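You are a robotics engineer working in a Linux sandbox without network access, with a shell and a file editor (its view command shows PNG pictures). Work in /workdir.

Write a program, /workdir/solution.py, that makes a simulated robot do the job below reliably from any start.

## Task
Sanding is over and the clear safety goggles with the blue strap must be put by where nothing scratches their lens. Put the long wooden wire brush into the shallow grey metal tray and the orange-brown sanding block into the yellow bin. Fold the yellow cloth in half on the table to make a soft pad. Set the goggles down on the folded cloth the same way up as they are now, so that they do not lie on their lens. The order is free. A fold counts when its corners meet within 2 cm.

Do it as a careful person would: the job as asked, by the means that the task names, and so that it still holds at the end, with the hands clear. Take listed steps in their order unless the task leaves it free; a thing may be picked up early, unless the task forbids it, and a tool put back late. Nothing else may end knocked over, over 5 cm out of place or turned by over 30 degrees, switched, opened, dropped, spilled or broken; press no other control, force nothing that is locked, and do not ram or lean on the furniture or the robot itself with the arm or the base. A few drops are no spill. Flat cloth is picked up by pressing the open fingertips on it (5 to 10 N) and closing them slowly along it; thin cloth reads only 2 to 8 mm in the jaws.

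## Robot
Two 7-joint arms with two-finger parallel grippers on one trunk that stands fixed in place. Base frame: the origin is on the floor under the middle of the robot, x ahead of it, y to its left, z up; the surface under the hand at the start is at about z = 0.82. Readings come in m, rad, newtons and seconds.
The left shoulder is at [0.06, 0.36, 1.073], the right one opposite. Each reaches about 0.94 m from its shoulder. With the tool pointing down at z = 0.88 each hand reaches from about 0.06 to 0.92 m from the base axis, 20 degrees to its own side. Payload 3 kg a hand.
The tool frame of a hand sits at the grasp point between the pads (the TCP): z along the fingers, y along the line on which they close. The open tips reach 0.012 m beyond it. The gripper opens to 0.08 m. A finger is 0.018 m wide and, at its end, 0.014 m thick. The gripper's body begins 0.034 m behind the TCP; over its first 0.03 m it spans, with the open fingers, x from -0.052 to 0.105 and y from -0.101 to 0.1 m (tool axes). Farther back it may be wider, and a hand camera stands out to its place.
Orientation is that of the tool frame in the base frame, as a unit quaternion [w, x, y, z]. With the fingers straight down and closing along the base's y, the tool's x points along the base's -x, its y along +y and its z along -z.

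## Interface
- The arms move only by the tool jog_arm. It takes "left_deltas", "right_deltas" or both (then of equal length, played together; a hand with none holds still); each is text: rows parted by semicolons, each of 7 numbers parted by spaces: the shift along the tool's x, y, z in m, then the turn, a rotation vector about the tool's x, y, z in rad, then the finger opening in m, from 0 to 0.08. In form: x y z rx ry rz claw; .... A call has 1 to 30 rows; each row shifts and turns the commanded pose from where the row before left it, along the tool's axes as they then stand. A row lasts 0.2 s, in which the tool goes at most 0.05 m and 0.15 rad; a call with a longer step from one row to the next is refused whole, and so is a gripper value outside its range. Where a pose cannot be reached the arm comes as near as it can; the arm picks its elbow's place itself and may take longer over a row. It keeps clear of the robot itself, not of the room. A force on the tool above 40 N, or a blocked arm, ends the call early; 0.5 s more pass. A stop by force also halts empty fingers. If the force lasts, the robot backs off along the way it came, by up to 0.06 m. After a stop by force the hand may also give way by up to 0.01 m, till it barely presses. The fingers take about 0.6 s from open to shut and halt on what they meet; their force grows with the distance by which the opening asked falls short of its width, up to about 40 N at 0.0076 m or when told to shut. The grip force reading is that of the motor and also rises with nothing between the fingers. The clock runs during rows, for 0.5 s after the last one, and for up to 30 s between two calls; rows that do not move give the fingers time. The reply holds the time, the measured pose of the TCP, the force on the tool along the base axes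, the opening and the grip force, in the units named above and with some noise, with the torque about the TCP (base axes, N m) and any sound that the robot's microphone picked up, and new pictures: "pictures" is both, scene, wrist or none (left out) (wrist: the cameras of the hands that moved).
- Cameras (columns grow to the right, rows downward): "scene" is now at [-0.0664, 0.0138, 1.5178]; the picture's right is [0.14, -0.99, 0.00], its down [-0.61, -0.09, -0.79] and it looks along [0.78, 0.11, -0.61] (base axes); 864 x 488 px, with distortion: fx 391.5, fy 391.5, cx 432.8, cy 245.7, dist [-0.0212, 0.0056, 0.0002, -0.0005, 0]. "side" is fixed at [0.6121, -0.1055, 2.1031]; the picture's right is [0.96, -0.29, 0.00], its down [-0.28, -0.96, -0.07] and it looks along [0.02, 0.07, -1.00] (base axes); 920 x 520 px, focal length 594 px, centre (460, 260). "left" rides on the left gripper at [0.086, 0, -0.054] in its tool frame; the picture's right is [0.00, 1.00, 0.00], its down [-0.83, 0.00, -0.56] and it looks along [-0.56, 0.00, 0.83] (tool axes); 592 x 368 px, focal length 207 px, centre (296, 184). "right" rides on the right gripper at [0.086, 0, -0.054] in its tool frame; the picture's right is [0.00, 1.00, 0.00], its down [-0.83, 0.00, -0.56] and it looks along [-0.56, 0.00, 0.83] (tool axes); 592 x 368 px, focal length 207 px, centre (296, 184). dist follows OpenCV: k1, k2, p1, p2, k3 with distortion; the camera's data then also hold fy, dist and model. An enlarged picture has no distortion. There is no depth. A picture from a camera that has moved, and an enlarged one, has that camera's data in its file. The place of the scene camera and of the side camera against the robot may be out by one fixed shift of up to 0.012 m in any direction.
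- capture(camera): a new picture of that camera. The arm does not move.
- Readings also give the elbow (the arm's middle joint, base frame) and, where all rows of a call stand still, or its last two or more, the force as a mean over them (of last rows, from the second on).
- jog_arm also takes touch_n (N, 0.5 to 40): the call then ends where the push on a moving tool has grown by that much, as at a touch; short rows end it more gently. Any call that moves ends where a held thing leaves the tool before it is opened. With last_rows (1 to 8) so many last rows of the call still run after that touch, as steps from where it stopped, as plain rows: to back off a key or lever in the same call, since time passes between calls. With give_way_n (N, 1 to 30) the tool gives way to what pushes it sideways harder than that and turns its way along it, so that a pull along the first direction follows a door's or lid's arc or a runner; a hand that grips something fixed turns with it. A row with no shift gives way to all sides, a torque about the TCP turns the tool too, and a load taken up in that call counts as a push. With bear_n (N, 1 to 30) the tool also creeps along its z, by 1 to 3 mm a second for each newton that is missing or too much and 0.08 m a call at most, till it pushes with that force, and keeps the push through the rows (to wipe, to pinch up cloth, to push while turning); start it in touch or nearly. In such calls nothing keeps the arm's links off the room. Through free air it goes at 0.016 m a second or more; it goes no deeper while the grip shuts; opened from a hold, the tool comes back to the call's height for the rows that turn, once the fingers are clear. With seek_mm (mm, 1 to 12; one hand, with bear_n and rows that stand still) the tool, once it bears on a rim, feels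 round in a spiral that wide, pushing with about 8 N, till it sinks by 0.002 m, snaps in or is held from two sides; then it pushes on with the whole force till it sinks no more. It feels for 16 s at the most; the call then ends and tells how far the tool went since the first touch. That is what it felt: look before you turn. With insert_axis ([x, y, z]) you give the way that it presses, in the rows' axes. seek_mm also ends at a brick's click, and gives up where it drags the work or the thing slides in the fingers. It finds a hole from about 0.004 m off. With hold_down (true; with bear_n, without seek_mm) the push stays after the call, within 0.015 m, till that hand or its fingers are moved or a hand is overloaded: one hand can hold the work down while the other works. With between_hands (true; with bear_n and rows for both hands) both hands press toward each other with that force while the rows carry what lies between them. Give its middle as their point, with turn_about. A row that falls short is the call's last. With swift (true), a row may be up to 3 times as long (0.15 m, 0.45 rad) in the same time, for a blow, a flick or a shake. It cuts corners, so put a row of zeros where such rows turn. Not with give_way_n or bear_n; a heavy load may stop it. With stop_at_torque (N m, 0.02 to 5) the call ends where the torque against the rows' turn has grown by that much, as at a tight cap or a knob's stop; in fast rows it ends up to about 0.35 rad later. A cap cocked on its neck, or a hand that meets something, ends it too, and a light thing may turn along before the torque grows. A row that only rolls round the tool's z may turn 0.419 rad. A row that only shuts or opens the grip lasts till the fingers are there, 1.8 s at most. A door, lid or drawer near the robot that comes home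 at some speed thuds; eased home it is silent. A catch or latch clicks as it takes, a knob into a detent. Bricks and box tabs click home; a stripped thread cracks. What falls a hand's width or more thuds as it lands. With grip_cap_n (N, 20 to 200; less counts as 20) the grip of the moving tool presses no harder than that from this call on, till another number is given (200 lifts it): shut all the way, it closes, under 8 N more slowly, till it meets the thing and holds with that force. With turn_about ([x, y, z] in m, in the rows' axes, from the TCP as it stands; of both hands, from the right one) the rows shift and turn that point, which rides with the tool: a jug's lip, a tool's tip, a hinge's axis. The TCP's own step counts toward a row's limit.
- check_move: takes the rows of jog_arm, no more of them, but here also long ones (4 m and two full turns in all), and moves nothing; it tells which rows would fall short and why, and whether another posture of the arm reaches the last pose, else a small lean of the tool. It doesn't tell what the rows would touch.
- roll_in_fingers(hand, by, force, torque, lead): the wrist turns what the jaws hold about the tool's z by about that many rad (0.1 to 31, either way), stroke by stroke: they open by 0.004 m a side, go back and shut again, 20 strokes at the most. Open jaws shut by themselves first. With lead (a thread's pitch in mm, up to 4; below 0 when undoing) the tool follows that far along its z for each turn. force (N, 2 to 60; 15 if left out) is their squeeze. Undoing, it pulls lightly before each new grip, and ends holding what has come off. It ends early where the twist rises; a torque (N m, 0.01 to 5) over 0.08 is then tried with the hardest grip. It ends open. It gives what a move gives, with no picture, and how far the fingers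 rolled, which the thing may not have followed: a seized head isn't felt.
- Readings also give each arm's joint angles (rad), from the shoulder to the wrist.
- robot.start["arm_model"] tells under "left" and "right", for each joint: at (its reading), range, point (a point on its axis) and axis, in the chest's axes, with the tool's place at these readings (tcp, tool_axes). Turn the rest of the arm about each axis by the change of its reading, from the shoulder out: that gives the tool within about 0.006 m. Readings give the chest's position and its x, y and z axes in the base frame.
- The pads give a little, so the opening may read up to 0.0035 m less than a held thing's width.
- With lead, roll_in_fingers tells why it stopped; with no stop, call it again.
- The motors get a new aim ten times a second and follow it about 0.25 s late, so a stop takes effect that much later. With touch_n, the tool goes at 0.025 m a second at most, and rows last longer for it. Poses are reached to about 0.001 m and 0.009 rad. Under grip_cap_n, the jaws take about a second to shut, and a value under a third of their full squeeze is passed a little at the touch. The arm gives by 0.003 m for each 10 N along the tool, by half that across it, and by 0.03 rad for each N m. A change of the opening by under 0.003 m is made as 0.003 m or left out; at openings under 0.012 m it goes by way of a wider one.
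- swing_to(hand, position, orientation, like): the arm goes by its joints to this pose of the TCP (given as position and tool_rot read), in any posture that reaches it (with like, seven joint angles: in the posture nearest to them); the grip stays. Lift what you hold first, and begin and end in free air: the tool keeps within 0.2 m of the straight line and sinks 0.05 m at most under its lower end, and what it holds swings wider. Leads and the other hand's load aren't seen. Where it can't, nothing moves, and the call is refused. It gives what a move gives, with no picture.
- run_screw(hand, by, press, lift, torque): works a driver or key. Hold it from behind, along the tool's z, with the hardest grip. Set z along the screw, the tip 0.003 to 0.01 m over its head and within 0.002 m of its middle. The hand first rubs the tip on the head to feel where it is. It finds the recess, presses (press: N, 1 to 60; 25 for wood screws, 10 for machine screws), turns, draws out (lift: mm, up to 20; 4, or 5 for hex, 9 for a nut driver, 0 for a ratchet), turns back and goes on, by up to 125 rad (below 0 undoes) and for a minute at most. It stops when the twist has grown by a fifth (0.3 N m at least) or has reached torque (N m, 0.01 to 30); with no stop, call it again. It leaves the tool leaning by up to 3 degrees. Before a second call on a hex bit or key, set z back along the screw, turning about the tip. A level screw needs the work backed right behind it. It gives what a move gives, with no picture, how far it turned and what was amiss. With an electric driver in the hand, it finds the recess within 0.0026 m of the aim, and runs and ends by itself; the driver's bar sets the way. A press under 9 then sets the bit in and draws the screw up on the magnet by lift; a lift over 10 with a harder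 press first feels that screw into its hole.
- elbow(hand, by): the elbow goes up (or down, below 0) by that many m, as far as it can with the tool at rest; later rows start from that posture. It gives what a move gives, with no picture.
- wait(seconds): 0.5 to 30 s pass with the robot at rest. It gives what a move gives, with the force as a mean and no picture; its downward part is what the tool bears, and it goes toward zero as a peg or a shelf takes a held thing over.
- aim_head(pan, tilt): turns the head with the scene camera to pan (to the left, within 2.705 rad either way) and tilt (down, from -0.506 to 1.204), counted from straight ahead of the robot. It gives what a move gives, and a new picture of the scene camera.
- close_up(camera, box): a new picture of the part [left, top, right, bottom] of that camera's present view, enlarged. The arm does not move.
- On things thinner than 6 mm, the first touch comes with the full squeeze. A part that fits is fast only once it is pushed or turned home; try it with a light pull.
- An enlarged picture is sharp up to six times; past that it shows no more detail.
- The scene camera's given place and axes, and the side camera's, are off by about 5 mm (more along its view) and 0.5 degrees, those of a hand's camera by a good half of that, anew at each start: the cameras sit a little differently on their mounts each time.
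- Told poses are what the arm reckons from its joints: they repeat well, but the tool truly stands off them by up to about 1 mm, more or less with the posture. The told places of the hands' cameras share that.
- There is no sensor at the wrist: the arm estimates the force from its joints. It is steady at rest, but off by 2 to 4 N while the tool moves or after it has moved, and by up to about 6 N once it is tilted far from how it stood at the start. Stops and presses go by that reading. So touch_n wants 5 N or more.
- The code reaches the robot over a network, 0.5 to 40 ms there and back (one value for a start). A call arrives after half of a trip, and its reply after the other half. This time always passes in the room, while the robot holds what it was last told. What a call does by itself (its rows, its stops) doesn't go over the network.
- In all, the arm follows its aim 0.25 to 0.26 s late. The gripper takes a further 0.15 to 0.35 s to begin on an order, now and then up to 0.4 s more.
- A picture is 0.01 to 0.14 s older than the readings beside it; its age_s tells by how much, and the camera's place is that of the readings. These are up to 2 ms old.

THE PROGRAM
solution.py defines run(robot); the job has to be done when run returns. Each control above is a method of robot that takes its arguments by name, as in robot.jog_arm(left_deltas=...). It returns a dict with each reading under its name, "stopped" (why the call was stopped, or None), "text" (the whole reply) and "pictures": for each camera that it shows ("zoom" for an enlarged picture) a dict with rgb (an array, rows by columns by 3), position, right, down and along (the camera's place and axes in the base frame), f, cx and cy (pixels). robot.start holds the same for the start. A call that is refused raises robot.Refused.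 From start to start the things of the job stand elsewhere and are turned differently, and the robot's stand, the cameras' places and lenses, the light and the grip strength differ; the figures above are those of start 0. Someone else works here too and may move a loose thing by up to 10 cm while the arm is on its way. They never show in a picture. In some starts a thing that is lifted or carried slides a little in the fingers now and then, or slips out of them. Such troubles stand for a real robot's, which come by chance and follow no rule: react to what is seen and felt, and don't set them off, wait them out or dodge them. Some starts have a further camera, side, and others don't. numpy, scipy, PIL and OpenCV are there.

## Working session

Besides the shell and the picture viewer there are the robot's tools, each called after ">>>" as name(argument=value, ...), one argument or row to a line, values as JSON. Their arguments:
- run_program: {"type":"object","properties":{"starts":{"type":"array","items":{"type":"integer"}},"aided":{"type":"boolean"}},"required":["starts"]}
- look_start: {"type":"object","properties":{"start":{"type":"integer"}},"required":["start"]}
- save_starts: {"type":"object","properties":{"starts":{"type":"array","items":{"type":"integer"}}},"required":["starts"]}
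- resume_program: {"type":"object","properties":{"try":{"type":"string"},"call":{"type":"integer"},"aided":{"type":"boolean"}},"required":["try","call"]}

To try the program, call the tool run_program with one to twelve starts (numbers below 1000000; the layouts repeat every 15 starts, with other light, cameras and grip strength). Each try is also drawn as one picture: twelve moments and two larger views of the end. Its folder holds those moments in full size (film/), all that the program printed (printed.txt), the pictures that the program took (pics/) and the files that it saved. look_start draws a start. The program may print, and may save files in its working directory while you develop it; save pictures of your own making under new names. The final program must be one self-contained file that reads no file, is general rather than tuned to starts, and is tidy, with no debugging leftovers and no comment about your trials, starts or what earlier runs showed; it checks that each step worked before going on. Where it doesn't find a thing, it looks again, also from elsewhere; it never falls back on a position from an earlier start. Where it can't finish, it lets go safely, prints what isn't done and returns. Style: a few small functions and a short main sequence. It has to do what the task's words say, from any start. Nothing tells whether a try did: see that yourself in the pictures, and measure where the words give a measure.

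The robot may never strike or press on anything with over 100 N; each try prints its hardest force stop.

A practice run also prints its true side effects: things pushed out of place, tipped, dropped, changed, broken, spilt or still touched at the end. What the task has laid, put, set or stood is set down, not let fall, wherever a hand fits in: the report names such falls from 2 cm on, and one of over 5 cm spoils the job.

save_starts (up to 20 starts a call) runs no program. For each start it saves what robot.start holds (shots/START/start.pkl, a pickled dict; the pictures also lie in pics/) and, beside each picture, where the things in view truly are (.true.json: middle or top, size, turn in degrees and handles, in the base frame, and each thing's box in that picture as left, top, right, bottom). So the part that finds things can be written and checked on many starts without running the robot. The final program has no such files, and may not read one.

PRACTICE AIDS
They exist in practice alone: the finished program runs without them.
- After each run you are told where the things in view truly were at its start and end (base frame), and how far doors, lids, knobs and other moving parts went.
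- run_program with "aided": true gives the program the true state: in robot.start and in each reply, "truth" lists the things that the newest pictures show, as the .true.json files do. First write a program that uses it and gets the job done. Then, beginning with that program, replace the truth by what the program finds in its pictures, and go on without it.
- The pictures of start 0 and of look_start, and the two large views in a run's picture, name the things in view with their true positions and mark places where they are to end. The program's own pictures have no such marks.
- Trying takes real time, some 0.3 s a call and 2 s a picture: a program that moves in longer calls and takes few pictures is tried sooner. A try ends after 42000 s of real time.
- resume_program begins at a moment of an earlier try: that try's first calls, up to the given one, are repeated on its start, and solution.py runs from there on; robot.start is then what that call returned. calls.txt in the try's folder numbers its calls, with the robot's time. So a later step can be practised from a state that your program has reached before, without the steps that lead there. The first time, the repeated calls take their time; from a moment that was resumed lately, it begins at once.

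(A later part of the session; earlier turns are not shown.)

```bash
cd /workdir/dev && cat p5_bench.py p6_job.py
```

```text
# ---------------------------------------------------------------- the bench

WATCH = {"left": (0.44, 0.56, 1.2, -0.6, 0, 0), "right": (0.44, -0.62, 1.2, 0.6, 0, 0)}
SURVEY = ({"left": (0.44, 0.24, 1.22, 0, 0, -0.17), "right": (0.46, -0.27, 1.22, 0, 0, -0.17)},
          {"left": (0.7, 0.27, 1.15, 0, 0, 0), "right": (0.72, -0.28, 1.15, 0, 0, 0)},
          {"left": (0.42, 0.08, 1.12, 0.6, 0, 0), "right": (0.58, -0.55, 1.15, 0.9, 0, 0)})
MAP_X = MAP_CORNER[0] + MAP_CELL * np.arange(MAP_SIZE[0])


def coloured_cells(views):
    """The map's cells that look yellow or blue."""
    return np.any([view.from_above(view.likeness(colour), MAP_CORNER, MAP_SIZE, TABLE, MAP_CELL) > 0.5
                   for view in views for colour in ("yellow", "deep yellow", "blue")], 0)


def far_edge_of(views):
    """The bench's far edge, which shows against the yellow cabinet behind it."""
    cells = cv2.morphologyEx(np.uint8(coloured_cells(views)), cv2.MORPH_CLOSE, np.ones((7, 7)))
    rows = cells[cells[:, MAP_X > 1.12].mean(1) > 0.6]
    if len(rows) < 20:
        return None
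    return np.percentile([MAP_X[(row == 0) & (MAP_X < 1.12)].max() for row in rows], 30)


class Bench:
    """What is known of the things on the bench, and the looks that keep it up to date."""

    def __init__(self, robot):
        self.robot, self.arms = robot, Arms(robot)
        self.grey = {hand: grey_of(robot.start["pictures"][hand]) for hand in HANDS}
        self.places, self.held, self.unsettled, self.failed = {}, {}, set(), []
        self.far_edge, self.fixtures, self.fold_gap = None, None, None

    def view(self, hand):
        hiding = []
        for each in HANDS:
            pose = self.arms.pose(each)
            parts = [BODY] + fingers(self.arms.width(each)) + (self.held[each].parts if each in self.held else [])
            hiding += [pose[:3] + part @ axes_of(pose).T for part in parts + ([] if each == hand else [WRIST] + FITTINGS)]
        return View(self.robot.capture(camera=hand)["pictures"][hand], self.grey[hand], hiding)

    def loose(self):
        return [name for name in self.places if name not in [load.name for load in self.held.values()]]

    def sight(self, name, views, near=None):
        """The best fit in these views, near a place or else anywhere on the bench."""
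        fits = []
        for shape in [SHAPES[name]] + TOPPLED.get(name, []):
            if all(fit.quality < 0.6 for fit in fits):
                fits += [locate(view, shape, near, 0.12, self.far_edge) if near is not None
                         else locate(view, shape, np.array([self.far_edge - 0.3, view.eye[1], 0]), 0.34, self.far_edge) for view in views]
        return max(fits, key=lambda fit: fit.quality)

    def find(self, name, views, anywhere=False):
        """Finds a thing near its last place, or anywhere. Tells whether it was seen."""
        if not anywhere and name not in self.places:
            return False
        fit = self.sight(name, views, self.sight(name, views).place if anywhere else self.places[name])
        if fit.quality > SHAPES[name].least_fit:
            self.places[name] = fit.place
        return fit.quality > SHAPES[name].least_fit

    def follow(self, name, views):
        """Like find, for poorer views: the place only changes if the thing has clearly been moved."""
        fit = self.sight(name, views, self.places[name])
        moved = np.linalg.norm(fit.place[:2] - self.places[name][:2]) > 0.025
        seen = fit.quality > SHAPES[name].least_fit + 0.15 * moved
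        if seen and moved:
            self.places[name] = fit.place
        return seen

    def look(self, hand, names):
        """Looks for things with this hand's camera, and for those that it misses with the other one."""
        views = [self.view(hand)]
        for name in self.loose():
            if name not in names and np.linalg.norm(self.places[name][:2] - self.arms.pose(hand)[:2]) < 0.25:
                self.follow(name, views)
        missed = [name for name in names if not self.find(name, views)]
        views = missed and [self.view(OTHER[hand])]
        return all([self.follow(name, views) for name in missed])

    def survey(self, names):
        """Looks over the whole bench, from other places too while one of these things stays unseen."""
        self.arms.travel(SURVEY[0])
        self.arms.relax()
        for stations in SURVEY:
            self.arms.travel(stations)
            views = [self.view(hand) for hand in HANDS]
            self.far_edge = self.far_edge or far_edge_of(views)
            if self.far_edge:
                for name in set(self.loose()) - set(names):
                    self.follow(name, views)
                known = len(self.places)
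                names = [name for name in names if not (self.find(name, views) or self.find(name, views, anywhere=True))]
                if len(self.places) > known:
                    self.map_fixtures(views)
                if not names:
                    return
        raise Trouble("cannot see the " + " or the ".join(names or ["bench"]))

    def map_fixtures(self, views):
        """Maps the other coloured things, the bench's front lip and the wall behind it."""
        known = sum(view.outline([np.vstack(SHAPES[name].solid)], place, MAP_CORNER, MAP_SIZE, TABLE, MAP_CELL, 0.02)
                    for view in views for name, place in self.places.items())
        others = cv2.morphologyEx(np.uint8(coloured_cells(views) & (known == 0)), cv2.MORPH_OPEN, np.ones((9, 9)))
        self.fixtures = np.float32(TABLE + 0.042 * others * (MAP_X < self.far_edge - 0.02))
        self.fixtures[:, MAP_X < self.far_edge - 0.597] = TABLE + 0.066
        self.fixtures[:, MAP_X > self.far_edge + 0.072] = 2

    def maps(self, rooms, name=None):
        """Heights that the hand has to stay above: one map for each room left round all but the named thing."""
        things = {other: self.places[other] for other in self.loose() if other not in ("cloth", "pad")}
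        own = grown(height_map({name: things.pop(name)}), 2) + 0.002 if name in things else 0
        others = np.maximum(height_map(things), self.fixtures)
        return [np.maximum(own, np.maximum(grown(others + (others > TABLE + 0.01) * np.float32(room / 2), round(room / MAP_CELL)), TABLE + 0.003))
                for room in rooms]

    def free_spots(self, name, towards):
        """Bare places on the bench to put a thing by, cheapest where it is near and well in reach of a shoulder."""
        taken = np.float32(self.fixtures > TABLE + 0.01)
        for other, place in self.places.items():
            if other != name:
                fill(taken, (placed(np.vstack(SHAPES[other].solid), place)[:, :2] - MAP_CORNER) / MAP_CELL)
        room = cv2.distanceTransform(np.uint8(taken == 0), cv2.DIST_L2, 5) * MAP_CELL
        sideways = [place[1] for place in self.places.values()]
        spots = combos(np.arange(self.far_edge - 0.55, self.far_edge - 0.05, 0.02), np.arange(min(sideways), max(sideways), 0.02),
                       np.radians(np.arange(0, 360, 30)))
        rim = box_points(name) @ [1, 1j, 0]
        rims = (spots[:, 0] + 1j * spots[:, 1])[:, None] + np.exp(1j * spots[:, 2:]) * np.unique(rim)
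        free = room[map_cells(np.dstack([rims.real, rims.imag]))].min(1)
        cost = (np.maximum(np.linalg.norm(spots[:, :2] - towards[:2], axis=1) - 0.74, 0) / 0.025 + np.maximum(0.035 - free, 0) / 0.01
                + np.linalg.norm(spots[:, :2] - self.places[name][:2], axis=1) / 0.1)
        spots = np.c_[spots, np.zeros(len(spots)), cost][(free > 0.012) & (rims.real.max(1) < self.far_edge - 0.01)]
        return spots[np.argsort(spots[:, 4])[:80]]


# ---------------------------------------------------------------- taking and putting

Load = namedtuple("Load", "name grip height parts points")


def planner(bench, name, handle):
    """Gives a function that finds a grip's best pose at some spots, on the bench as it now is."""
    maps, points = bench.maps(CLEARANCES, name), hand_points(handle.opening)
    return lambda grip, spots, taking=False: best_pose(grip, spots, maps, points, bench.failed, taking)


def ways_to_take(bench, name, grips):
    """The plans for those of the grips that can be had, best first. Mere fingertips lean out toward the thing."""
    best, (x, y, yaw), plans = planner(bench, name, grips[0].handle), bench.places[name], []
    for grip in grips:
        out = (x, y) - shoulder(grip.hand)[:2]
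        plan = best(grip, np.array([[x, y, np.arctan2(out[1], out[0]) if grip.handle is FINGERTIPS else yaw, 0, 0]]), True)
        plans.append(plan._replace(cost=plan.cost + awkwardness(grip)))
    return sorted((plan for plan in plans if np.isfinite(plan.cost)), key=lambda plan: plan.cost)


def plan_dragging(bench, name):
    plans = ways_to_take(bench, name, grips_of(FINGERTIPS))
    if not plans or margin(name, bench.places[name], bench.places[GOALS[name].name]) > -0.07:
        raise Trouble(f"no hand reaches the {name}")
    return plans[0]


def plan_taking(bench, name):
    """The best grip for the whole way, or for putting the thing by where a better grip can be had."""
    best, grips = planner(bench, name, HANDLES[name]), grips_of(HANDLES[name])
    takes, there = ways_to_take(bench, name, grips), goal_spots(name, bench.places[GOALS[name].name])
    if not takes:
        return plan_dragging(bench, name)
    direct = min((take._replace(cost=take.cost + best(take.grip, there).cost) for take in takes), key=lambda plan: plan.cost)
    if direct.cost > 7:
        last = min((best(grip, there) for grip in grips), key=lambda plan: plan.cost + awkwardness(plan.grip))
        if not np.isfinite(last.cost):
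            raise Trouble(f"no pose reaches the {GOALS[name].name}")
        spots = bench.free_spots(name, shoulder(last.grip.hand))
        relay = min((take._replace(cost=take.cost + best(take.grip, spots).cost, spot=shoulder(last.grip.hand)) for take in takes[:25]),
                    key=lambda plan: plan.cost)
        if relay.cost + last.cost + awkwardness(last.grip) + 3 < direct.cost:
            return relay
    return direct._replace(spot=None) if np.isfinite(direct.cost) else plan_dragging(bench, name)


def plan_putting(bench, hand, towards):
    load = bench.held[hand]
    spots = goal_spots(load.name, bench.places[GOALS[load.name].name]) if towards is None else bench.free_spots(load.name, towards)
    spots[:, 3] += load.height
    plan = planner(bench, load.name, load.grip.handle)(load.grip, spots)
    if not np.isfinite(plan.cost):
        raise Trouble(f"no pose to set the {load.name} down")
    return plan


def hover_over(bench, name):
    """Hovers over the planned grip and looks again, until what it sees no longer changes the plan."""
    arms, plan = bench.arms, plan_taking(bench, name)
    for _ in range(4):
        hand = plan.grip.hand
        arms.travel({OTHER[hand]: WATCH[OTHER[hand]]})
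        arms.travel({hand: plan.pose + HOVER})
        if not bench.look(hand, [name]):
            bench.failed.append(plan.pose)
            raise Trouble(f"the {name} is not seen from above")
        for same in ways_to_take(bench, name, [plan.grip]):
            if close(same.pose, plan.pose, 0.025, 0.3):
                arms.claw[hand] = plan.grip.handle.opening
                arms.go({hand: [same.pose + HOVER]})
                return plan._replace(pose=same.pose)
        plan = plan_taking(bench, name)
    raise Trouble("the plan keeps changing")


def drag(bench, name, plan):
    """Draws a thing toward a free spot, with the fingertips pressed on its top."""
    arms, hand = bench.arms, plan.grip.hand
    way = bench.free_spots(name, shoulder(hand))[0, :2] - bench.places[name][:2]
    way = np.r_[way * min(1, 0.09 / np.linalg.norm(way)), 0, 0, 0, 0]
    if not 0.003 < arms.lower(hand, plan.pose - HOVER * 0.08) < 0.02:
        raise Trouble(f"the fingertips did not land on the {name}")
    pressed = arms.pose(hand) - HOVER * 0.015
    arms.move({hand: [pressed, pressed + way]}, 0.006)
    arms.go({hand: [pressed + way + HOVER]}, 0.025)


def take(bench, name, plan):
    """Goes down, grips the thing and checks that it is in the jaws."""
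    arms, hand, handle = bench.arms, plan.grip.hand, plan.grip.handle
    short = arms.lower(hand, plan.pose)
    if short > 0.015:
        bench.failed.append(plan.pose)
        raise Trouble(f"the hand met something on its way down to the {name}")
    arms.grip({hand: 0}, grip_cap_n=handle.squeeze)
    if not handle.widths[0] < arms.width(hand) < handle.widths[1]:
        raise Trouble(f"the jaws missed the {name}")
    level = plan.pose * [1, 1, 1, 1, 0, 1] + [0, 0, short, 0, 0, 0]
    *parts, points = [(placed(part, bench.places[name]) - level[:3]) @ axes_of(level) for part in SHAPES[name].solid + [box_points(name)]]
    bench.held[hand] = Load(name, plan.grip, level[2] - TABLE - handle.height, parts, points)
    bench.unsettled.add(name)


def carry(bench, hand, pose):
    """Brings the load over a pose by the way that lets it stay lowest, just clear of what stands there."""
    load, start, maps = bench.held[hand], bench.arms.pose(hand), bench.maps([0.02])
    points, ways = np.r_[hand_points(load.grip.handle.opening), load.points], []
    for reach in (0.68, 0.74, 0.8, 0.62):
        way = spaced([route(hand, start, pose, reach)], 0.027)[0] * [1, 1, 0, 1, 1, 1]
        heights = np.maximum(rises(way, points, maps)[0] + 0.013, pose[2] + 0.021)
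        rows = np.arange(len(way))
        way[:, 2] = np.max(np.minimum(heights, pose[2] + 0.14) - 0.027 * abs(rows - rows[:, None]), axis=1)
        ways.append((np.sum(heights - pose[2]) + 9 * (stretch(hand, way).max() > 0.714), way))
    bench.arms.go({hand: min(ways, key=lambda way: way[0])[1]})
    if bench.arms.width(hand) < load.grip.handle.widths[0]:
        raise Trouble(f"the {load.name} slipped out")


def put(bench, hand, towards):
    """Sets the held thing down in its goal, or on a free spot towards a point, and lets go."""
    arms, name = bench.arms, bench.held[hand].name
    for _ in range(3):
        carry(bench, hand, plan_putting(bench, hand, towards).pose)
        if towards is None:
            bench.look(hand, [GOALS[name].name])
        plan = plan_putting(bench, hand, towards)
        carry(bench, hand, plan.pose)
        if arms.lower(hand, plan.pose - HOVER * 0.02) < 0.021:
            arms.grip({hand: HANDLES[name].opening})
            bench.places[name] = plan.spot[:3]
            bench.unsettled.discard(bench.held.pop(hand).name)
            return arms.go({hand: [plan.pose + HOVER]}, 0.025)
        bench.failed.append(plan.pose)
    raise Trouble(f"something is in the way under the {name}")


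def let_go(bench):
    """Sets down whatever is still held, on a free spot if one is in reach, and lifts the open hands."""
    arms = bench.arms
    for hand in HANDS:
        if hand in bench.held:
            arms.grip({hand: 0})
        if hand in bench.held and arms.width(hand) > 0.008:
            try:
                put(bench, hand, shoulder(hand))
            except Trouble:
                arms.move({hand: [np.r_[arms.pose(hand)[:2], TABLE + 0.02, arms.pose(hand)[3:]]]}, 0.004, touch_n=6)
        bench.held.pop(hand, None)
        if arms.claw[hand] < 0.03:
            arms.grip({hand: OPEN})
        if arms.pose(hand)[2] < TABLE + 0.14:
            arms.move({hand: [arms.pose(hand) + HOVER]}, 0.025)


def in_goal(bench, name):
    goal = GOALS[name]
    return margin(name, bench.places[name], bench.places[goal.name]) > -goal.slack


def put_away(bench, name):
    """Brings a thing to its goal, in as many grips as it takes, until it has been set down and is seen there."""
    pair = [name, GOALS[name].name]
    if "pad" in pair and bench.fold_gap is None:
        raise Trouble("the cloth is not folded")
    reason, seen = f"the {name} is not seen in its place", all(each in bench.places for each in pair)
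    for tries_left in range(6, -1, -1):
        if not seen:
            bench.survey(pair)
        if in_goal(bench, name) and not (name in bench.unsettled and tries_left):
            return
        if not tries_left:
            raise Trouble(reason)
        try:
            plan = hover_over(bench, name)
            if plan.grip.handle is FINGERTIPS:
                drag(bench, name, plan)
            else:
                take(bench, name, plan)
                put(bench, plan.grip.hand, plan.spot)
            seen = bench.look(plan.grip.hand, pair if in_goal(bench, name) else [name])
        except Trouble as trouble:
            print(f"{name}: {trouble}")
            reason, seen = trouble, False
            let_go(bench)
```

```bash
cd /workdir/dev && cat p7_cloth.py p8_main.py devlog.py build.sh brief.py lg.sh
```

```text
# ---------------------------------------------------------------- folding

# The way of the pinched middle line as (forward, up): lifted till both halves hang, then laid down as it is drawn away.
LIFT = np.array([(0, 0.145), (-0.11, 0.145)])
LAY_DOWN = np.array([(-0.09, 0.125), (-0.03, 0.104), (0.03, 0.064), (0.075, 0.03), (0.09, 0.024)])
PINCH, PINCHED = 0.06, (0.0012, 0.0068)


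def cloth_corners(view, place, side):
    """The far and the near corner on one side of the cloth."""
    corner, size = place[:2] - 0.22, (440, 440)
    yellow = cv2.morphologyEx(np.uint8(view.from_above(view.likeness("yellow"), corner, size, TABLE + 0.001) > 0.4), cv2.MORPH_OPEN, np.ones((3, 3)))
    points = corner + 0.001 * np.argwhere(yellow & view.outline(CLOTH, place, corner, size, TABLE, 0.001, 0.03))[:, ::-1]
    if not len(points):
        raise Trouble("the cloth is not seen from above")
    ways = turned([(1, side, 0), (-1, side, 0)], wrapped(place[2], np.pi / 2))[:, :2]
    return points[np.argmax(points @ ways.T, axis=0)]


def pinch_poses(middles, inset):
    """Poses for pinching a little inside the middles of the two side edges, with the cameras outward."""
    across = (middles["left"] - middles["right"]) / np.linalg.norm(middles["left"] - middles["right"])
    yaw = np.arctan2(across[1], across[0]) - np.pi / 2
    return {hand: np.r_[middles[hand] - SIDE[hand] * inset[hand] * across, TABLE + 0.001, yaw - SIDE[hand] * np.pi / 2, 0, 0] for hand in HANDS}


def along(poses, way):
    """Both hands' paths for a way of (forward, up) points."""
    yaw = poses["left"][3] + np.pi / 2
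    return {hand: pose + np.array([[ahead * np.cos(yaw), ahead * np.sin(yaw), up, 0, 0, 0] for ahead, up in way]) for hand, pose in poses.items()}


def plan_fold(bench, middles):
    """The pinching poses and the way to lay the cloth down that keep the hands off its neighbours."""
    maps, points = bench.maps([0.008]), hand_points(PINCH)
    for left, right, shift in sorted(itertools.product((0, 0.015, 0.03, 0.045), (0, 0.015, 0.03), (0, -0.03, 0.03, -0.06, -0.09)),
                                     key=lambda option: 4 * option[0] + 4 * option[1] + abs(option[2])):
        poses, lay_down = pinch_poses(middles, {"left": 0.025 + left, "right": 0.025 + right}), LAY_DOWN + [shift, 0]
        if left + right < 0.05 and all(rises(path, points, maps).max() < 0.003 for path in along(poses, [(0, 0.013), *lay_down]).values()):
            return poses, lay_down
    raise Trouble("something stands too near the cloth")


def hover_over_cloth(bench):
    """Hovers over both side edges of the cloth and gives their middles."""
    place = bench.places["cloth"]
    rough = {hand: placed([0, 0.13 * SIDE[hand], 0], [*place[:2], wrapped(place[2], np.pi / 2)])[:2] for hand in HANDS}
    hover = {hand: pose + HOVER * 1.2 for hand, pose in pinch_poses(rough, dict.fromkeys(HANDS, 0.025)).items()}
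    bench.arms.claw.update(dict.fromkeys(HANDS, PINCH))
    bench.arms.travel(hover)
    corners = {hand: cloth_corners(bench.view(hand), place, SIDE[hand]) for hand in HANDS}
    if any(np.linalg.norm(corners[hand].mean(0) - rough[hand]) > 0.026 for hand in HANDS):
        raise Trouble("the cloth is not where it was")
    return {hand: corners[hand].mean(0) for hand in HANDS}


def stroke(arms, start, end):
    """Moves the fingers of both hands slowly along the cloth while they press on it."""
    rows = [[0, 0, 0, 0, 0, 0.003 * (-1) ** row, opening] for row, opening in enumerate(np.linspace(start, end, 11)[1:])]
    arms.jog(dict.fromkeys(HANDS, rows + [[0] * 6 + [end]]), bear_n=8, grip_cap_n=200)
    arms.claw.update(dict.fromkeys(HANDS, end))


def pinched(arms):
    return all(PINCHED[0] < arms.width(hand) < PINCHED[1] for hand in HANDS)


def pinch(bench, poses):
    """Pinches the middle line, and checks that each hand has as much cloth before it as behind it."""
    arms = bench.arms
    arms.go(along(poses, [(0, 0.15), (0, 0.09)]))
    arms.move(along(poses, [(0, 0.016)]), 0.005, touch_n=8)
    if any(arms.pose(hand)[2] > TABLE + 0.021 for hand in HANDS):
        raise Trouble("a hand met something on its way down to the cloth")
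    arms.jog(dict.fromkeys(HANDS, [[0] * 6 + [PINCH]] * 5), bear_n=8)
    stroke(arms, PINCH, 0)
    ends = [(cloth_corners(bench.view(hand), bench.places["cloth"], SIDE[hand]) - arms.pose(hand)[:2]) @ axes_of(poses[hand])[:2, 1] for hand in HANDS]
    if not pinched(arms) or np.abs(np.sum(ends, axis=1)).max() > 0.016:
        stroke(arms, 0, PINCH)
        raise Trouble("the pinch was uneven")


def lay_double(bench, poses, lay_down):
    """Lifts the pinched cloth and lays it down as a pad, whose size tells the gap between its corners."""
    arms = bench.arms
    arms.go(along(poses, LIFT + [(0, 0), (lay_down[0, 0] - LAY_DOWN[0, 0], 0)]), 0.015)
    arms.jog(dict.fromkeys(HANDS, [[0] * 7] * 2))
    arms.go(along(poses, lay_down), 0.012)
    arms.grip(dict.fromkeys(HANDS, 0.05))
    arms.go(along(poses, [(lay_down[-1, 0], 0.16)]), 0.03)
    left, right = (cloth_corners(bench.view(hand), bench.places["cloth"], SIDE[hand]) for hand in HANDS)
    widths, lengths = np.linalg.norm([left[0] - left[1], right[0] - right[1]], axis=1), np.linalg.norm(left - right, axis=1)
    across = (left - right).sum(0)
    bench.fold_gap = max(2 * (widths.max() - 0.13), lengths.max() - 0.26)
    bench.places["pad"] = np.r_[(left + right).mean(0) / 2, np.arctan2(-across[0], across[1])]
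    del bench.places["cloth"]


def fold(bench):
    """Folds the cloth with both hands, unless that has been done."""
    for _ in range(3):
        if bench.fold_gap is None:
            try:
                bench.survey(["cloth"])
                poses, lay_down = plan_fold(bench, hover_over_cloth(bench))
                pinch(bench, poses)
                lay_double(bench, poses, lay_down)
            except Trouble as trouble:
                print(f"cloth: {trouble}")
                let_go(bench)
    if bench.fold_gap is None or bench.fold_gap > 0.02:
        raise Trouble("it could not be pinched" if bench.fold_gap is None else "its corners do not meet")


# ---------------------------------------------------------------- the job

def attempt(bench, step, *arguments):
    """Runs a step. If it fails, lets go and gives the reason."""
    try:
        step(bench, *arguments)
    except Trouble as trouble:
        let_go(bench)
        return trouble


def run(robot):
    bench = Bench(robot)
    attempt(bench, Bench.survey, ["cloth", "bin", "tray", "block", "brush", "goggles"])
    for _ in range(2):  # the second round only redoes what is not seen to be done
        troubles = {"block into the bin": attempt(bench, put_away, "block"),
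                    "brush into the tray": attempt(bench, put_away, "brush"),
                    "folding the cloth": attempt(bench, fold),
                    "goggles onto the cloth": attempt(bench, put_away, "goggles")}
        attempt(bench, Bench.survey, [])
    undone = [f"{step} ({trouble})" for step, trouble in troubles.items() if trouble]
    print("Not done: " + "; ".join(undone) if undone else "All done.")


# ---- development logging
import pickle, time as _time
_N={'brush':'wire brush','block':'sanding block','goggles':'safety goggles','tray':'plug tray','bin':'parts bin','cloth':'polishing cloth','pad':'polishing cloth'}
class _L: n=0; truth={}; f=None; t=0; views=[]; cur={}; bench=None
def _log(*a):
    print(f'[{_L.n:3d} {_L.t:5.1f}]',*a,file=_L.f,flush=True)
def _fp(p): return ' '.join(f'{v*1000:.0f}' for v in p[:3])+' ypr '+' '.join(f'{v:.0f}' for v in np.degrees(wrapped(p[[3,5,4]])))
class _Over(Exception): pass
BUDGET=230
class _Spy:
    def __init__(s,r):
        s._r=r; s.start=r.start; s.Refused=r.Refused; s._t(r.start)
    def _t(s,r):
        _L.cur={t['name']:t for t in r.get('truth') or []}; _L.t=r.get('t',_L.t); held=[_N[l.name] for l in _L.bench.held.values()] if _L.bench else []
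        for k,t in _L.cur.items():
            o=_L.truth.get(k)
            if o and 'centre' in t and k not in held and k!='wheel weight' and k!='car sponge' and np.linalg.norm(np.subtract(t['centre'],o['centre']))>0.012: _log('  ** MOVED',k,o['centre'],'->',t['centre'],t.get('yaw'),t.get('tilt'))
        _L.truth.update(_L.cur)
    def __getattr__(s,k):
        def call(**kw):
            if _L.n>BUDGET: raise _Over()
            r=getattr(s._r,k)(**kw); _L.n+=1; s._t(r)
            if k=='jog_arm':
                o=[]
                for h in HANDS:
                    if h+'_deltas' in kw:
                        w,x,y,z=r[h+'_tool_rot']; p=np.r_[r[h+'_position'],(Rotation.from_quat([x,y,z,w])*Rotation.from_matrix(DOWN)).as_euler('ZXY')]
                        o.append(f"{h[0]}x{kw[h+'_deltas'].count(';')+1} {_fp(p)} w{r[h+'_grip_width']*1000:.1f} F{np.round(r[h+'_ft_force']).astype(int).tolist()} j{np.round(r[h+'_joint angles'],1).tolist()}")
                extra=[l for l in r['text'].splitlines() if any(w in l.lower() for w in('sound','heard','short','thud'))]
                _log(' | '.join(o),{a:b for a,b in kw.items() if 'deltas' not in a} or '',(r['stopped'] or '')[:90],*extra)
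            elif k!='capture': _log(k,kw if k!='check_move' else '',r.get('stopped') or '')
            return r
        return call
def _tp(name):
    t=_L.cur.get(_N[name])
    if not t: return None
    return np.array([*t['centre'][:2],np.radians(t.get('yaw',0))]),t
_locate=locate
def locate(view,shape,near,radius,*a,**k):
    name=([n for n in SHAPES if SHAPES[n] is shape]+['brush'])[0]; R=_locate(view,shape,near,radius,*a,**k); fit,_,place=R; t=_tp(name); e=''
    if t: e=f"err {np.round((place-t[0])[:2]*1000)} {np.degrees(wrapped(place[2]-t[0][2],SHAPES[name].period)):.0f} tilt {t[1].get('tilt')} z {t[1].get('foot_top_z')}"
    if fit>0.35 and radius<0.2: _log(f'   fit {name if SHAPES[name] is shape else name.upper()} {fit:.2f} {np.round(place[:2]*1000)} {np.degrees(wrapped(place[2])):.0f}',e)
    return R
_vi=View.__init__
def _vinit(s,p,g,h=()): _L.hiding=h; _vi(s,p,g,h)
View.__init__=_vinit
def _inhand(b,h):
    t=_L.cur.get(_N[b.held[h].name])
    if not t: return '?'
    p=b.arms.pose(h); return f"at {np.round((np.array(t['centre'])-p[:3])@axes_of(p*[1,1,1,1,0,0])*1000)} yaw {np.degrees(wrapped(np.radians(t['yaw'])-p[3],np.pi)):.0f} tilt {t['tilt']}"
_ld=lay_double
def lay_double(*a):
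    _ld(*a); g=a[0].fold_gap; t=_L.cur.get('polishing cloth'); e=''
    if t: C=np.array(t['own_corners']); D=np.linalg.norm(C[:,None]-C[None],axis=2)+np.eye(4)*9; e=np.round(D.min(1)*1000)
    _log('   FOLDGAP',round(g*1000),'true',e); return g
_cc=cloth_corners
def cloth_corners(v,p,side):
    c=_cc(v,p,side); t=_L.cur.get('polishing cloth')
    if t: C=np.array(t['own_corners'])[:,:2]; _log('   corners',np.round(c*1000).tolist(),'err',[np.round((x-C[np.argmin(np.linalg.norm(C-x,axis=1))])*1000).tolist() for x in c])
    return c
_view=Bench.view
def _v(self,hand):
    v=_view(self,hand); _L.bench=self; _log(' view',hand,*[f"HELD {l.name} {_inhand(self,h)}" for h,l in self.held.items()])
    _L.views.append(dict(n=_L.n,hand=hand,pose=self.arms.pose(hand),width=self.arms.width(hand),grey=self.grey[hand],hiding=_L.hiding,truth=_L.cur,places=dict(self.places),held={h:(l.name,l.parts) for h,l in self.held.items()}))
    pickle.dump(_L.views,open('views.pkl','wb'))
    return v
Bench.view=_v
def _wrap(name):
    f=globals()[name]
    def g(*a,**k):
        t0=_time.process_time()
        try: r=f(*a,**k)
        except Trouble as e: _log(name,'TROUBLE',e); raise
        if isinstance(r,Plan): _log(f'  {name} cost {r.cost:.1f} {r.grip.hand} s{r.grip.along*1000:.0f} {_fp(r.pose)} r{stretch(r.grip.hand,r.pose):.3f}','RELAY' if name=='plan_taking' and r.spot is not None else '',f'{_time.process_time()-t0:.1f}s')
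        else: _log(name,'done',[x for x in a if isinstance(x,str)])
        return r
    globals()[name]=g
for _k in ('plan_taking','plan_putting','take','put','let_go','put_away','fold','pinch','drag'):
    if _k in globals(): _wrap(_k)
_run=run
def run(robot):
    _L.f=open('log.txt','w')
    try: _run(_Spy(robot))
    except _Over: print('OVER BUDGET')
    print('calls',_L.n,'t',_L.t,'cpu',round(_time.process_time()))
cd /workdir/dev && cat p1_*.py p2_*.py p3_*.py p4_*.py p5_*.py p6_*.py p7_*.py p8_*.py > main.py
if [ "$1" = dev ]; then cat main.py devlog.py > ../solution.py; fi
if [ "$1" = final ]; then cp main.py ../solution.py; fi
import sys,glob,re
for d in sorted(glob.glob(f'/workdir/runs/{sys.argv[1]}*'),key=lambda d:int(d.split('start')[1])):
    s=int(d.split('start')[1]); P=open(d+'/printed.txt').read().strip().splitlines(); L=open(d+'/log.txt').read().splitlines() if glob.glob(d+'/log.txt') else []
    ev=[]; last=''
    for l in L:
        n=int(l[1:4]); t=l[12:].strip()
        if 'TROUBLE' in t:
            m=t.split('TROUBLE')[1].strip()[:48]
            if m!=last: ev.append(f'{n}:!{m}')
            last=m
        elif 'MOVED' in t:
            a=re.findall(r'\[([^\]]*)\]',t); a=[[float(x) for x in b.split(',')] for b in a]; nm=t.split('MOVED')[1].split('[')[0].split()[-1]
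            if nm!='cloth' : ev.append(f'{n}:mv {nm}({(a[1][0]-a[0][0])*1e3:.0f},{(a[1][1]-a[0][1])*1e3:.0f})')
        elif 'FOLDGAP' in t: ev.append(f'{n}:'+re.sub(r'[ .]+',' ',t))
        elif re.match(r'(take|put|drag) done',t): ev.append(f"{n}:{t.split()[0]}"+(t.split("'")[1][:2] if t[0]!='p' else '')); last=''
        elif 'thud' in t.lower(): ev.append(f'{n}:THUD')
    print(f'{s}(L{s%15})',' '.join(ev),'|',' / '.join(P[-2:])[:200])
# usage: lg.sh run [from] [to]  compact log
sed -E 's/ j\[[^]]*\]//g; s/the force on the tool changed.*/TOUCH/; s/ tilt (0|1|None) z .*//; s/\. / /g; s/\.\]/]/g; s/ +/ /g' /workdir/runs/$1*/log.txt | awk -v a=${2:-0} -v b=${3:-999} '{n=$0; sub(/^\[ */,"",n); n=n+0; if(n>=a&&n<=b)print}' | cut -c1-175
```

```bash
cd /workdir && grep -h -i "left the\|no longer\|slip" runs/01[2-6]*/log.txt | sed -E 's/ j\[[^]]*\]//g' | cut -c1-220 | head -30; ls runs; ls runs/016_start39*
```

```text
[ 88 218.9] lx11 596 223 919 ypr -28 0 0 w19.7 F[2, -1, -1]  stopped in row 4 (left hand): the held thing left the tool; the commanded pose is now the 
[ 88 218.9] put TROUBLE stopped in row 4 (left hand): the held thing left the tool; the commanded pose is now the measured one
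[ 89 222.3] put TROUBLE the goggles slipped out
[ 60 157.5] lx25 720 196 910 ypr 50 -15 -0 w0.0 F[0, -2, 1]  stopped in row 6 (left hand): the held thing left the tool; the commanded pose is now the 
[ 60 157.5] put TROUBLE stopped in row 6 (left hand): the held thing left the tool; the commanded pose is now the measured one
[ 29  80.1] lx24 644 98 954 ypr -56 -15 -1 w0.0 F[-1, 0, -2]  stopped in row 12 (left hand): the held thing left the tool; the commanded pose is now the
[ 29  80.1] put TROUBLE stopped in row 12 (left hand): the held thing left the tool; the commanded pose is now the measured one
[ 39 107.5] lx20 810 100 872 ypr 24 -15 -7 w0.0 F[1, 0, 0]  stopped in row 5 (left hand): the held thing left the tool; the commanded pose is now the 
[ 39 107.5] put TROUBLE stopped in row 5 (left hand): the held thing left the tool; the commanded pose is now the measured one
[ 68 170.6] lx9 614 -196 870 ypr -90 -15 -0 w0.0 F[-1, -1, 2] {'touch_n': 8} stopped in row 7 (left hand): the held thing left the tool; the commanded pose is now the 
[ 26  81.5] lx26 587 -31 902 ypr -56 -15 -3 w0.0 F[-2, 1, 0]  stopped in row 17 (left hand): the held thing left the tool; the commanded pose is now the
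[ 26  81.5] put TROUBLE stopped in row 17 (left hand): the held thing left the tool; the commanded pose is now the measured one
[ 45 119.5] lx9 566 -253 876 ypr -66 -15 0 w0.0 F[-1, 0, -1] {'touch_n': 8} stopped in row 7 (left hand): the held thing left the tool; the commanded pose is now the 
[ 48 124.3] put TROUBLE the brush slipped out
[ 39 105.0] lx21 594 -192 905 ypr -67 -15 6 w0.0 F[2, 2, 1]  stopped in row 16 (left hand): the held thing left the tool; the commanded pose is now the
[ 39 105.0] put TROUBLE stopped in row 16 (left hand): the held thing left the tool; the commanded pose is now the measured one
002_start0
003_start0
004_start0
005_start0
005_start1
006_start0
006_start1
006_start9
007_start0
007_start1
007_start10
007_start11
007_start2
007_start3
007_start4
007_start5
007_start6
007_start7
007_start8
007_start9
008_start15
008_start16
008_start17
008_start18
008_start19
008_start20
008_start22
008_start23
008_start25
008_start26
009_start15
009_start16
009_start17
009_start18
009_start19
009_start20
009_start22
009_start23
012_start19
013_start28
014_start26
014_start30
014_start31
014_start32
015_start26
015_start30
015_start33
015_start34
015_start35
015_start36
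015_start37
015_start38
016_start39
016_start40
016_start42
016_start43
016_start44
016_start45
016_start46
016_start47
016_start50
016_start56
calls.txt
film
film.png
log.txt
pics
printed.txt
solution.py
views.pkl
```

```bash
cd /workdir && python3 dev/brief.py 016; python3 dev/brief.py 015; sh dev/lg.sh 016_start39 15 50
```

```text
39(L9) 11:mv block(-69,-3) 13:!the hand met something on its way down to the bl 24:takebl 32:put 40:takebr 48:!the brush slipped out 61:takebr 69:put 89:FOLDGAP 4 true [4 5 5 4 ] 96:takego 104:put | All done. / calls 110 t 248.4 cpu 47
40(L10) 10:takebl 18:put 26:takebr 34:put 54:FOLDGAP 0 true [3 5 5 3 ] 61:takego 69:put | All done. / calls 75 t 161.2 cpu 33
42(L12) 10:takebl 18:put 26:takebr 34:put 54:FOLDGAP 2 true [2 6 6 2 ] 61:takego 69:put | All done. / calls 75 t 159.9 cpu 32
43(L13) 11:mv block(-78,-43) 12:dragbl 19:takebl 28:put 36:takebr 44:put 64:FOLDGAP -1 true [3 6 6 3 ] 71:takego 79:put | All done. / calls 85 t 190.8 cpu 32
44(L14) 10:takebl 18:put 24:mv brush(-56,73) 26:!the jaws missed the brush 38:takebr 39:!stopped in row 16 (left hand): the held thing le 52:takebr 60:put 80:FOLDGAP -2 true [3 7 7 3 ] 87:takego 95:put | All done. / calls 101 t 221.4 cpu 44
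45(L0) 13:takebl 19:put 27:takebl 35:put 43:takebr 51:put 72:FOLDGAP 2 true [3 4 4 3 ] 79:takego 87:put | All done. / calls 93 t 204.4 cpu 35
46(L1) 10:takebl 17:put 25:takebr 33:put 53:FOLDGAP 8 true [4 6 6 4 ] 60:takego 68:put | All done. / calls 74 t 159.7 cpu 33
47(L2) 10:takebl 18:put 26:takebr 34:put 54:FOLDGAP -3 true [4 6 6 4 ] 61:takego 69:put | All done. / calls 75 t 159.0 cpu 34
50(L5) 10:takebl 16:put 24:takebl 32:put 40:takebr 48:put 68:FOLDGAP 6 true [2 4 4 2 ] 75:takego 83:put | All done. / calls 89 t 193.8 cpu 34
56(L11) 14:takebl 20:put 28:takebl 35:put 43:takebr 51:put 72:FOLDGAP 4 true [2 8 8 2 ] 79:takego 87:put | All done. / calls 93 t 210.4 cpu 42
26(L11) 11:takebl 17:put 25:takebl 35:put 43:takebr 51:put 71:FOLDGAP 4 true [3 4 4 3 ] 78:takego 86:put | All done. / calls 92 t 224.6 cpu 43
30(L0) 10:takebl 18:put 26:takebr 34:put 54:FOLDGAP 4 true [4 6 6 4 ] 61:takego 69:put | All done. / calls 76 t 169.4 cpu 37
33(L3) 10:takebl 17:put 25:takebr 33:put 53:FOLDGAP 8 true [4 7 7 4 ] 60:takego 68:put | All done. / calls 75 t 170.1 cpu 37
34(L4) 10:takebl 18:put 24:mv brush(13,-74) 26:!the jaws missed the brush 38:takebr 39:!stopped in row 5 (left hand): the held thing lef 52:!the hand met something on its way down to the br 63:takebr 72:put 92:FOLDGAP 7 true [4 4 4 4 ] 99:takego 107:put | All done. / calls 113 t 249.1 cpu 50
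35(L5) 53:takebl 61:put 73:takebr 81:put 104:FOLDGAP 3 true [3 6 6 3 ] 111:takego 119:put | All done. / calls 126 t 315.4 cpu 65
36(L6) 10:takebl 17:put 25:takebr 26:!stopped in row 17 (left hand): the held thing le 39:mv brush(-7,-10) 39:takebr 47:put 69:FOLDGAP 1 true [2 7 7 2 ] 76:takego 84:put | All done. / calls 90 t 206.6 cpu 47
37(L7) 10:takebl 18:put 26:takebr 34:put 54:FOLDGAP 0 true [3 6 6 3 ] 61:takego 69:put | All done. / calls 75 t 168.9 cpu 36
38(L8) 10:takebl 18:put 26:takebr 34:put 48:!the pinch was uneven 69:FOLDGAP 4 true [3 5 5 3 ] 76:takego 84:put | All done. / calls 90 t 199.5 cpu 43
[ 15 48.3] lx21 439 239 1220 ypr 0 -10 0 w80.0 F[1, 0, -2] | rx21 461 -272 1218 ypr 0 -10 0 w80.0 F[0, 0, 0] 
[ 16 48.3] view left
[ 17 48.3] view right
[ 17 48.3] fit goggles 0.86 [581 330] 168 err [-1 -7] 0
[ 17 48.3] fit goggles 0.65 [568 320] 169 err [-14 -17] 1
[ 17 48.3] fit brush 0.83 [828 182] -8 err [ 3 -3] 0
[ 17 48.3] fit brush 0.45 [816 184] -2 err [-9 -1] 6
[ 17 48.3] fit cloth 1.00 [500 78] -1 err [ 1 -3] -1
[ 17 48.3] fit cloth 0.92 [488 78] -1 err [-11 -3] -1
[ 17 48.3] fit tray 0.63 [ 577 -256] -90 err [ 6 -6] 0
[ 17 48.3] fit tray 0.77 [ 565 -252] -90 err [-6 -3] 0
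[ 17 48.3] fit block 0.88 [728 -3] -73 err [ 8 -4] 2
[ 17 48.3] fit block 0.76 [712 1] -73 err [-8 -0] 2
[ 17 48.3] fit bin 0.98 [ 799 -290] -7 err [ 3 -4] 0
[ 17 48.3] fit bin 0.95 [ 788 -286] -8 err [-8 -0] -1
[ 17 48.3] plan_taking cost 0.9 right s36 739 -38 843 ypr 107 10 0 r0.670 0.3s
[ 18 54.4] lx10 441 561 1200 ypr -34 0 0 w80.0 F[0, -1, -1] 
[ 19 58.8] rx19 739 -38 973 ypr 107 10 -0 w80.0 F[1, 0, -2] 
[ 20 58.8] view right
[ 20 58.8] fit block 0.95 [720 1] -75 err [-0 -0] 0
[ 21 60.2] rx2 730 -34 973 ypr 105 10 0 w80.0 F[0, 0, 0] 
[ 22 65.6] rx24 729 -34 864 ypr 105 10 -0 w80.0 F[0, 0, 0] {'touch_n': 8} 
[ 23 68.5] rx12 730 -33 843 ypr 105 10 -0 w80.0 F[2, 0, 0] {'touch_n': 5} 
[ 24 70.3] rx2 730 -33 843 ypr 105 10 0 w66.0 F[2, 0, 0] {'grip_cap_n': 200} 
[ 24 70.3] take done ['block']
[ 24 70.3] plan_putting cost 0.4 right s36 762 -297 847 ypr -7 10 0 r0.654 0.0s
[ 25 74.6] rx18 762 -297 967 ypr -7 10 -0 w66.0 F[-1, 0, -1] 
[ 26 74.6] view right HELD block at [-36 0 6] yaw -0 tilt 0
[ 26 74.6] fit tray 0.40 [ 567 -250] -90 err [-4 -1] -0
[ 26 74.6] fit bin 0.60 [ 794 -285] -7 err [-2 1] -0
[ 26 74.6] plan_putting cost 0.4 right s36 757 -292 847 ypr -7 10 0 r0.648 0.0s
[ 27 77.4] rx7 757 -292 966 ypr -7 10 -0 w66.0 F[0, -1, -1] 
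[ 28 82.3] rx22 756 -292 864 ypr -7 10 -0 w66.0 F[1, 0, -1] {'touch_n': 8} 
[ 29 84.5] rx11 756 -292 854 ypr -7 10 0 w66.0 F[0, 0, 0] {'touch_n': 5} stopped in row 8 (right hand): TOUCH
[ 30 85.8] rx6 756 -291 854 ypr -8 10 -0 w66.0 F[0, 0, 0] {'touch_n': 8} stopped in row 4 (right hand): TOUCH
[ 31 87.2] rx2 756 -291 854 ypr -8 10 -0 w80.0 F[0, -1, -1] 
[ 32 88.9] rx6 757 -293 977 ypr -7 10 0 w80.0 F[0, -1, 0] 
[ 32 88.9] put done ['right']
[ 33 88.9] view right
[ 33 88.9] fit tray 0.42 [ 567 -252] -90 err [-4 -2] 0
[ 33 88.9] fit block 0.94 [ 801 -296] 174 err [ 8 -3] 1 tilt 7 z [0.824, 0.867]
[ 33 88.9] fit bin 0.82 [ 795 -286] -7 err [-1 0] -0
[ 33 88.9] put_away done ['block']
[ 33 88.9] plan_taking cost 0.5 left s0 827 182 845 ypr -7 -15 0 r0.651 0.1s
[ 34 94.4] rx16 440 -618 1202 ypr 34 0 0 w80.0 F[0, 0, 0] 
[ 35 98.4] lx17 828 182 975 ypr -7 -15 0 w80.0 F[1, 0, 0] 
[ 36 98.4] view left
[ 36 98.4] fit brush 0.71 [824 183] -8 err [-1 -2] 0
[ 37 99.5] lx2 825 182 975 ypr -8 -15 -0 w80.0 F[0, -1, 0] 
[ 38 104.9] lx24 823 183 865 ypr -8 -15 0 w80.0 F[1, 0, 1] {'touch_n': 8} 
[ 39 107.6] lx11 824 183 846 ypr -8 -15 -0 w80.0 F[0, 1, -2] {'touch_n': 5} 
[ 40 109.3] lx2 824 183 846 ypr -8 -15 -0 w28.0 F[-1, 1, -2] {'grip_cap_n': 200} 
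[ 40 109.3] take done ['brush']
[ 40 109.3] plan_putting cost 0.4 left s0 565 -252 850 ypr -66 -15 0 r0.659 0.0s
[ 41 114.8] lx24 564 -252 902 ypr -66 -15 0 w28.0 F[0, 0, -2] 
[ 42 114.8] view left HELD brush at [-1 -0 7] yaw 0 tilt 0
[ 42 114.8] fit bin 0.74 [ 791 -286] -5 err [-5 0] 2
[ 42 114.8] fit tray 0.40 [ 567 -252] -88 err [-4 -2] 2
[ 43 114.8] view right HELD brush at [-1 -0 6] yaw 0 tilt 0
[ 43 114.8] plan_putting cost 0.4 left s0 565 -252 850 ypr -66 -15 0 r0.659 0.0s
[ 44 117.2] lx4 565 -253 904 ypr -66 -15 0 w28.0 F[-1, 1, -1] 
[ 45 119.5] lx9 566 -253 876 ypr -66 -15 0 w0.0 F[-1, 0, -1] {'touch_n': 8} stopped in row 7 (left hand): the held thing left the tool; the commanded pose is now the 
[ 46 120.6] lx16 566 -253 876 ypr -66 -15 0 w0.0 F[0, 1, -1] {'touch_n': 5} stopped in row 3 (left hand): TOUCH
[ 47 122.0] lx16 566 -253 876 ypr -66 -15 0 w0.0 F[0, 1, 1] {'touch_n': 8} stopped in row 4 (left hand): TOUCH
[ 47 122.0] plan_putting cost 0.4 left s0 565 -252 850 ypr -114 -15 0 r0.685 0.0s
[ 48 124.3] lx9 566 -253 904 ypr -114 -15 0 w0.0 F[-1, 0, -1] 
[ 48 124.3] put TROUBLE the brush slipped out
[ 49 125.3] lx2 565 -253 904 ypr -114 -15 0 w0.0 F[-1, 0, -1] 
[ 50 127.0] lx2 565 -253 904 ypr -114 -15 0 w80.0 F[-1, 0, -1] 
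```

```bash
cd /workdir/dev && cat sub.py; awk 'length>120' main.py | wc -l; awk 'length>130' main.py | wc -l; awk 'length>140' main.py | wc -l; grep -c swing_to ../runs/01[56]*/calls.txt; python3 -c "import black" ; python3 -c "import pycodestyle"; python3 --version
```

```text
def sub(f,*pairs):
    f='/workdir/dev/'+f; s=open(f).read()
    for a,b in zip(pairs[::2],pairs[1::2]):
        assert a in s,(f,a); s=s.replace(a,b)
    open(f,'w').write(s)
43
23
7
../runs/015_start26/calls.txt:0
../runs/015_start30/calls.txt:1
../runs/015_start33/calls.txt:1
../runs/015_start34/calls.txt:0
../runs/015_start35/calls.txt:1
../runs/015_start36/calls.txt:1
../runs/015_start37/calls.txt:0
../runs/015_start38/calls.txt:0
../runs/016_start39/calls.txt:0
../runs/016_start40/calls.txt:0
../runs/016_start42/calls.txt:0
../runs/016_start43/calls.txt:0
../runs/016_start44/calls.txt:0
../runs/016_start45/calls.txt:0
../runs/016_start46/calls.txt:0
../runs/016_start47/calls.txt:0
../runs/016_start50/calls.txt:0
../runs/016_start56/calls.txt:0
Python 3.13.15Traceback (most recent call last):
  File "<string>", line 1, in <module>
    import black
ModuleNotFoundError: No module named 'black'
Traceback (most recent call last):
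  File "<string>", line 1, in <module>
    import pycodestyle
ModuleNotFoundError: No module named 'pycodestyle'
```

```bash
cd /workdir && for s in 30 33 35 36; do grep -B1 -A1 swing_to runs/015_start$s/log.txt | cut -c1-260; echo; done
```

```text
[ 71 167.1] lx26 440 240 1220 ypr 0 -10 -0 w69.5 F[-1, 0, 1] j[-0.4, -0.8, 0.6, 2.3, 0.4, 1.4, -0.0] | rx26 460 -270 1220 ypr -0 -10 -0 w50.0 F[0, 0, 1] j[-0.8, -0.9, 0.7, 2.3, 0.6, 1.4, -0.3]  
[ 72 169.4] swing_to {'hand': 'right', 'position': [0.4597, -0.27, 1.2201], 'orientation': [0.086, 0.001, 0.996, -0.001], 'like': [0.208, -0.276, 0.173, 2.178, 0.051, 1.237, 0.36]} 
[ 73 169.4]  view left

[ 70 168.4] lx26 440 240 1220 ypr 0 -10 0 w69.5 F[0, 2, 1] j[0.4, -0.6, -0.1, 2.3, -0.1, 1.3, 0.4] | rx26 460 -270 1220 ypr 0 -10 -0 w50.3 F[1, 2, 2] j[-0.9, -0.9, 0.8, 2.2, 0.7, 1.5, -0.4]  
[ 71 170.1] swing_to {'hand': 'right', 'position': [0.4595, -0.2697, 1.2201], 'orientation': [0.083, -0.003, 0.997, 0.0], 'like': [0.368, 0.241, 0.117, 1.381, -0.028, 1.522, 0.482]} 
[ 72 170.1]  view left

[121 312.6] lx26 442 240 1221 ypr -0 -10 -0 w70.4 F[-2, 0, 1] j[-0.3, -0.7, 0.5, 2.3, 0.3, 1.3, 0.0] | rx26 462 -270 1220 ypr -0 -10 -0 w50.4 F[0, 1, 0] j[-1.0, -1.0, 0.8, 2.2, 0.7, 1.5, -0.4]  
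[122 315.4] swing_to {'hand': 'right', 'position': [0.462, -0.2701, 1.2205], 'orientation': [0.084, 0.0, 0.996, -0.001], 'like': [0.44, -0.19, 0.127, 1.85, 0.024, 1.478, 0.562]} 
[123 315.4]  view left

[ 49 133.7] lx12 440 240 1220 ypr 0 -10 -0 w79.6 F[-2, 0, 0] j[0.1, -0.6, 0.2, 2.3, 0.1, 1.3, 0.2] | rx12 460 -270 1220 ypr 0 -10 -0 w71.8 F[2, 1, 0] j[-2.1, 0.7, 2.6, 2.3, -0.4, 1.4, 0.6]  
[ 50 138.6] swing_to {'hand': 'right', 'position': [0.4599, -0.2697, 1.2197], 'orientation': [0.084, -0.001, 0.996, -0.001], 'like': [0.284, 0.194, 0.08, 1.511, -0.016, 1.438, 0.365]} 
[ 51 138.6]  view left
```

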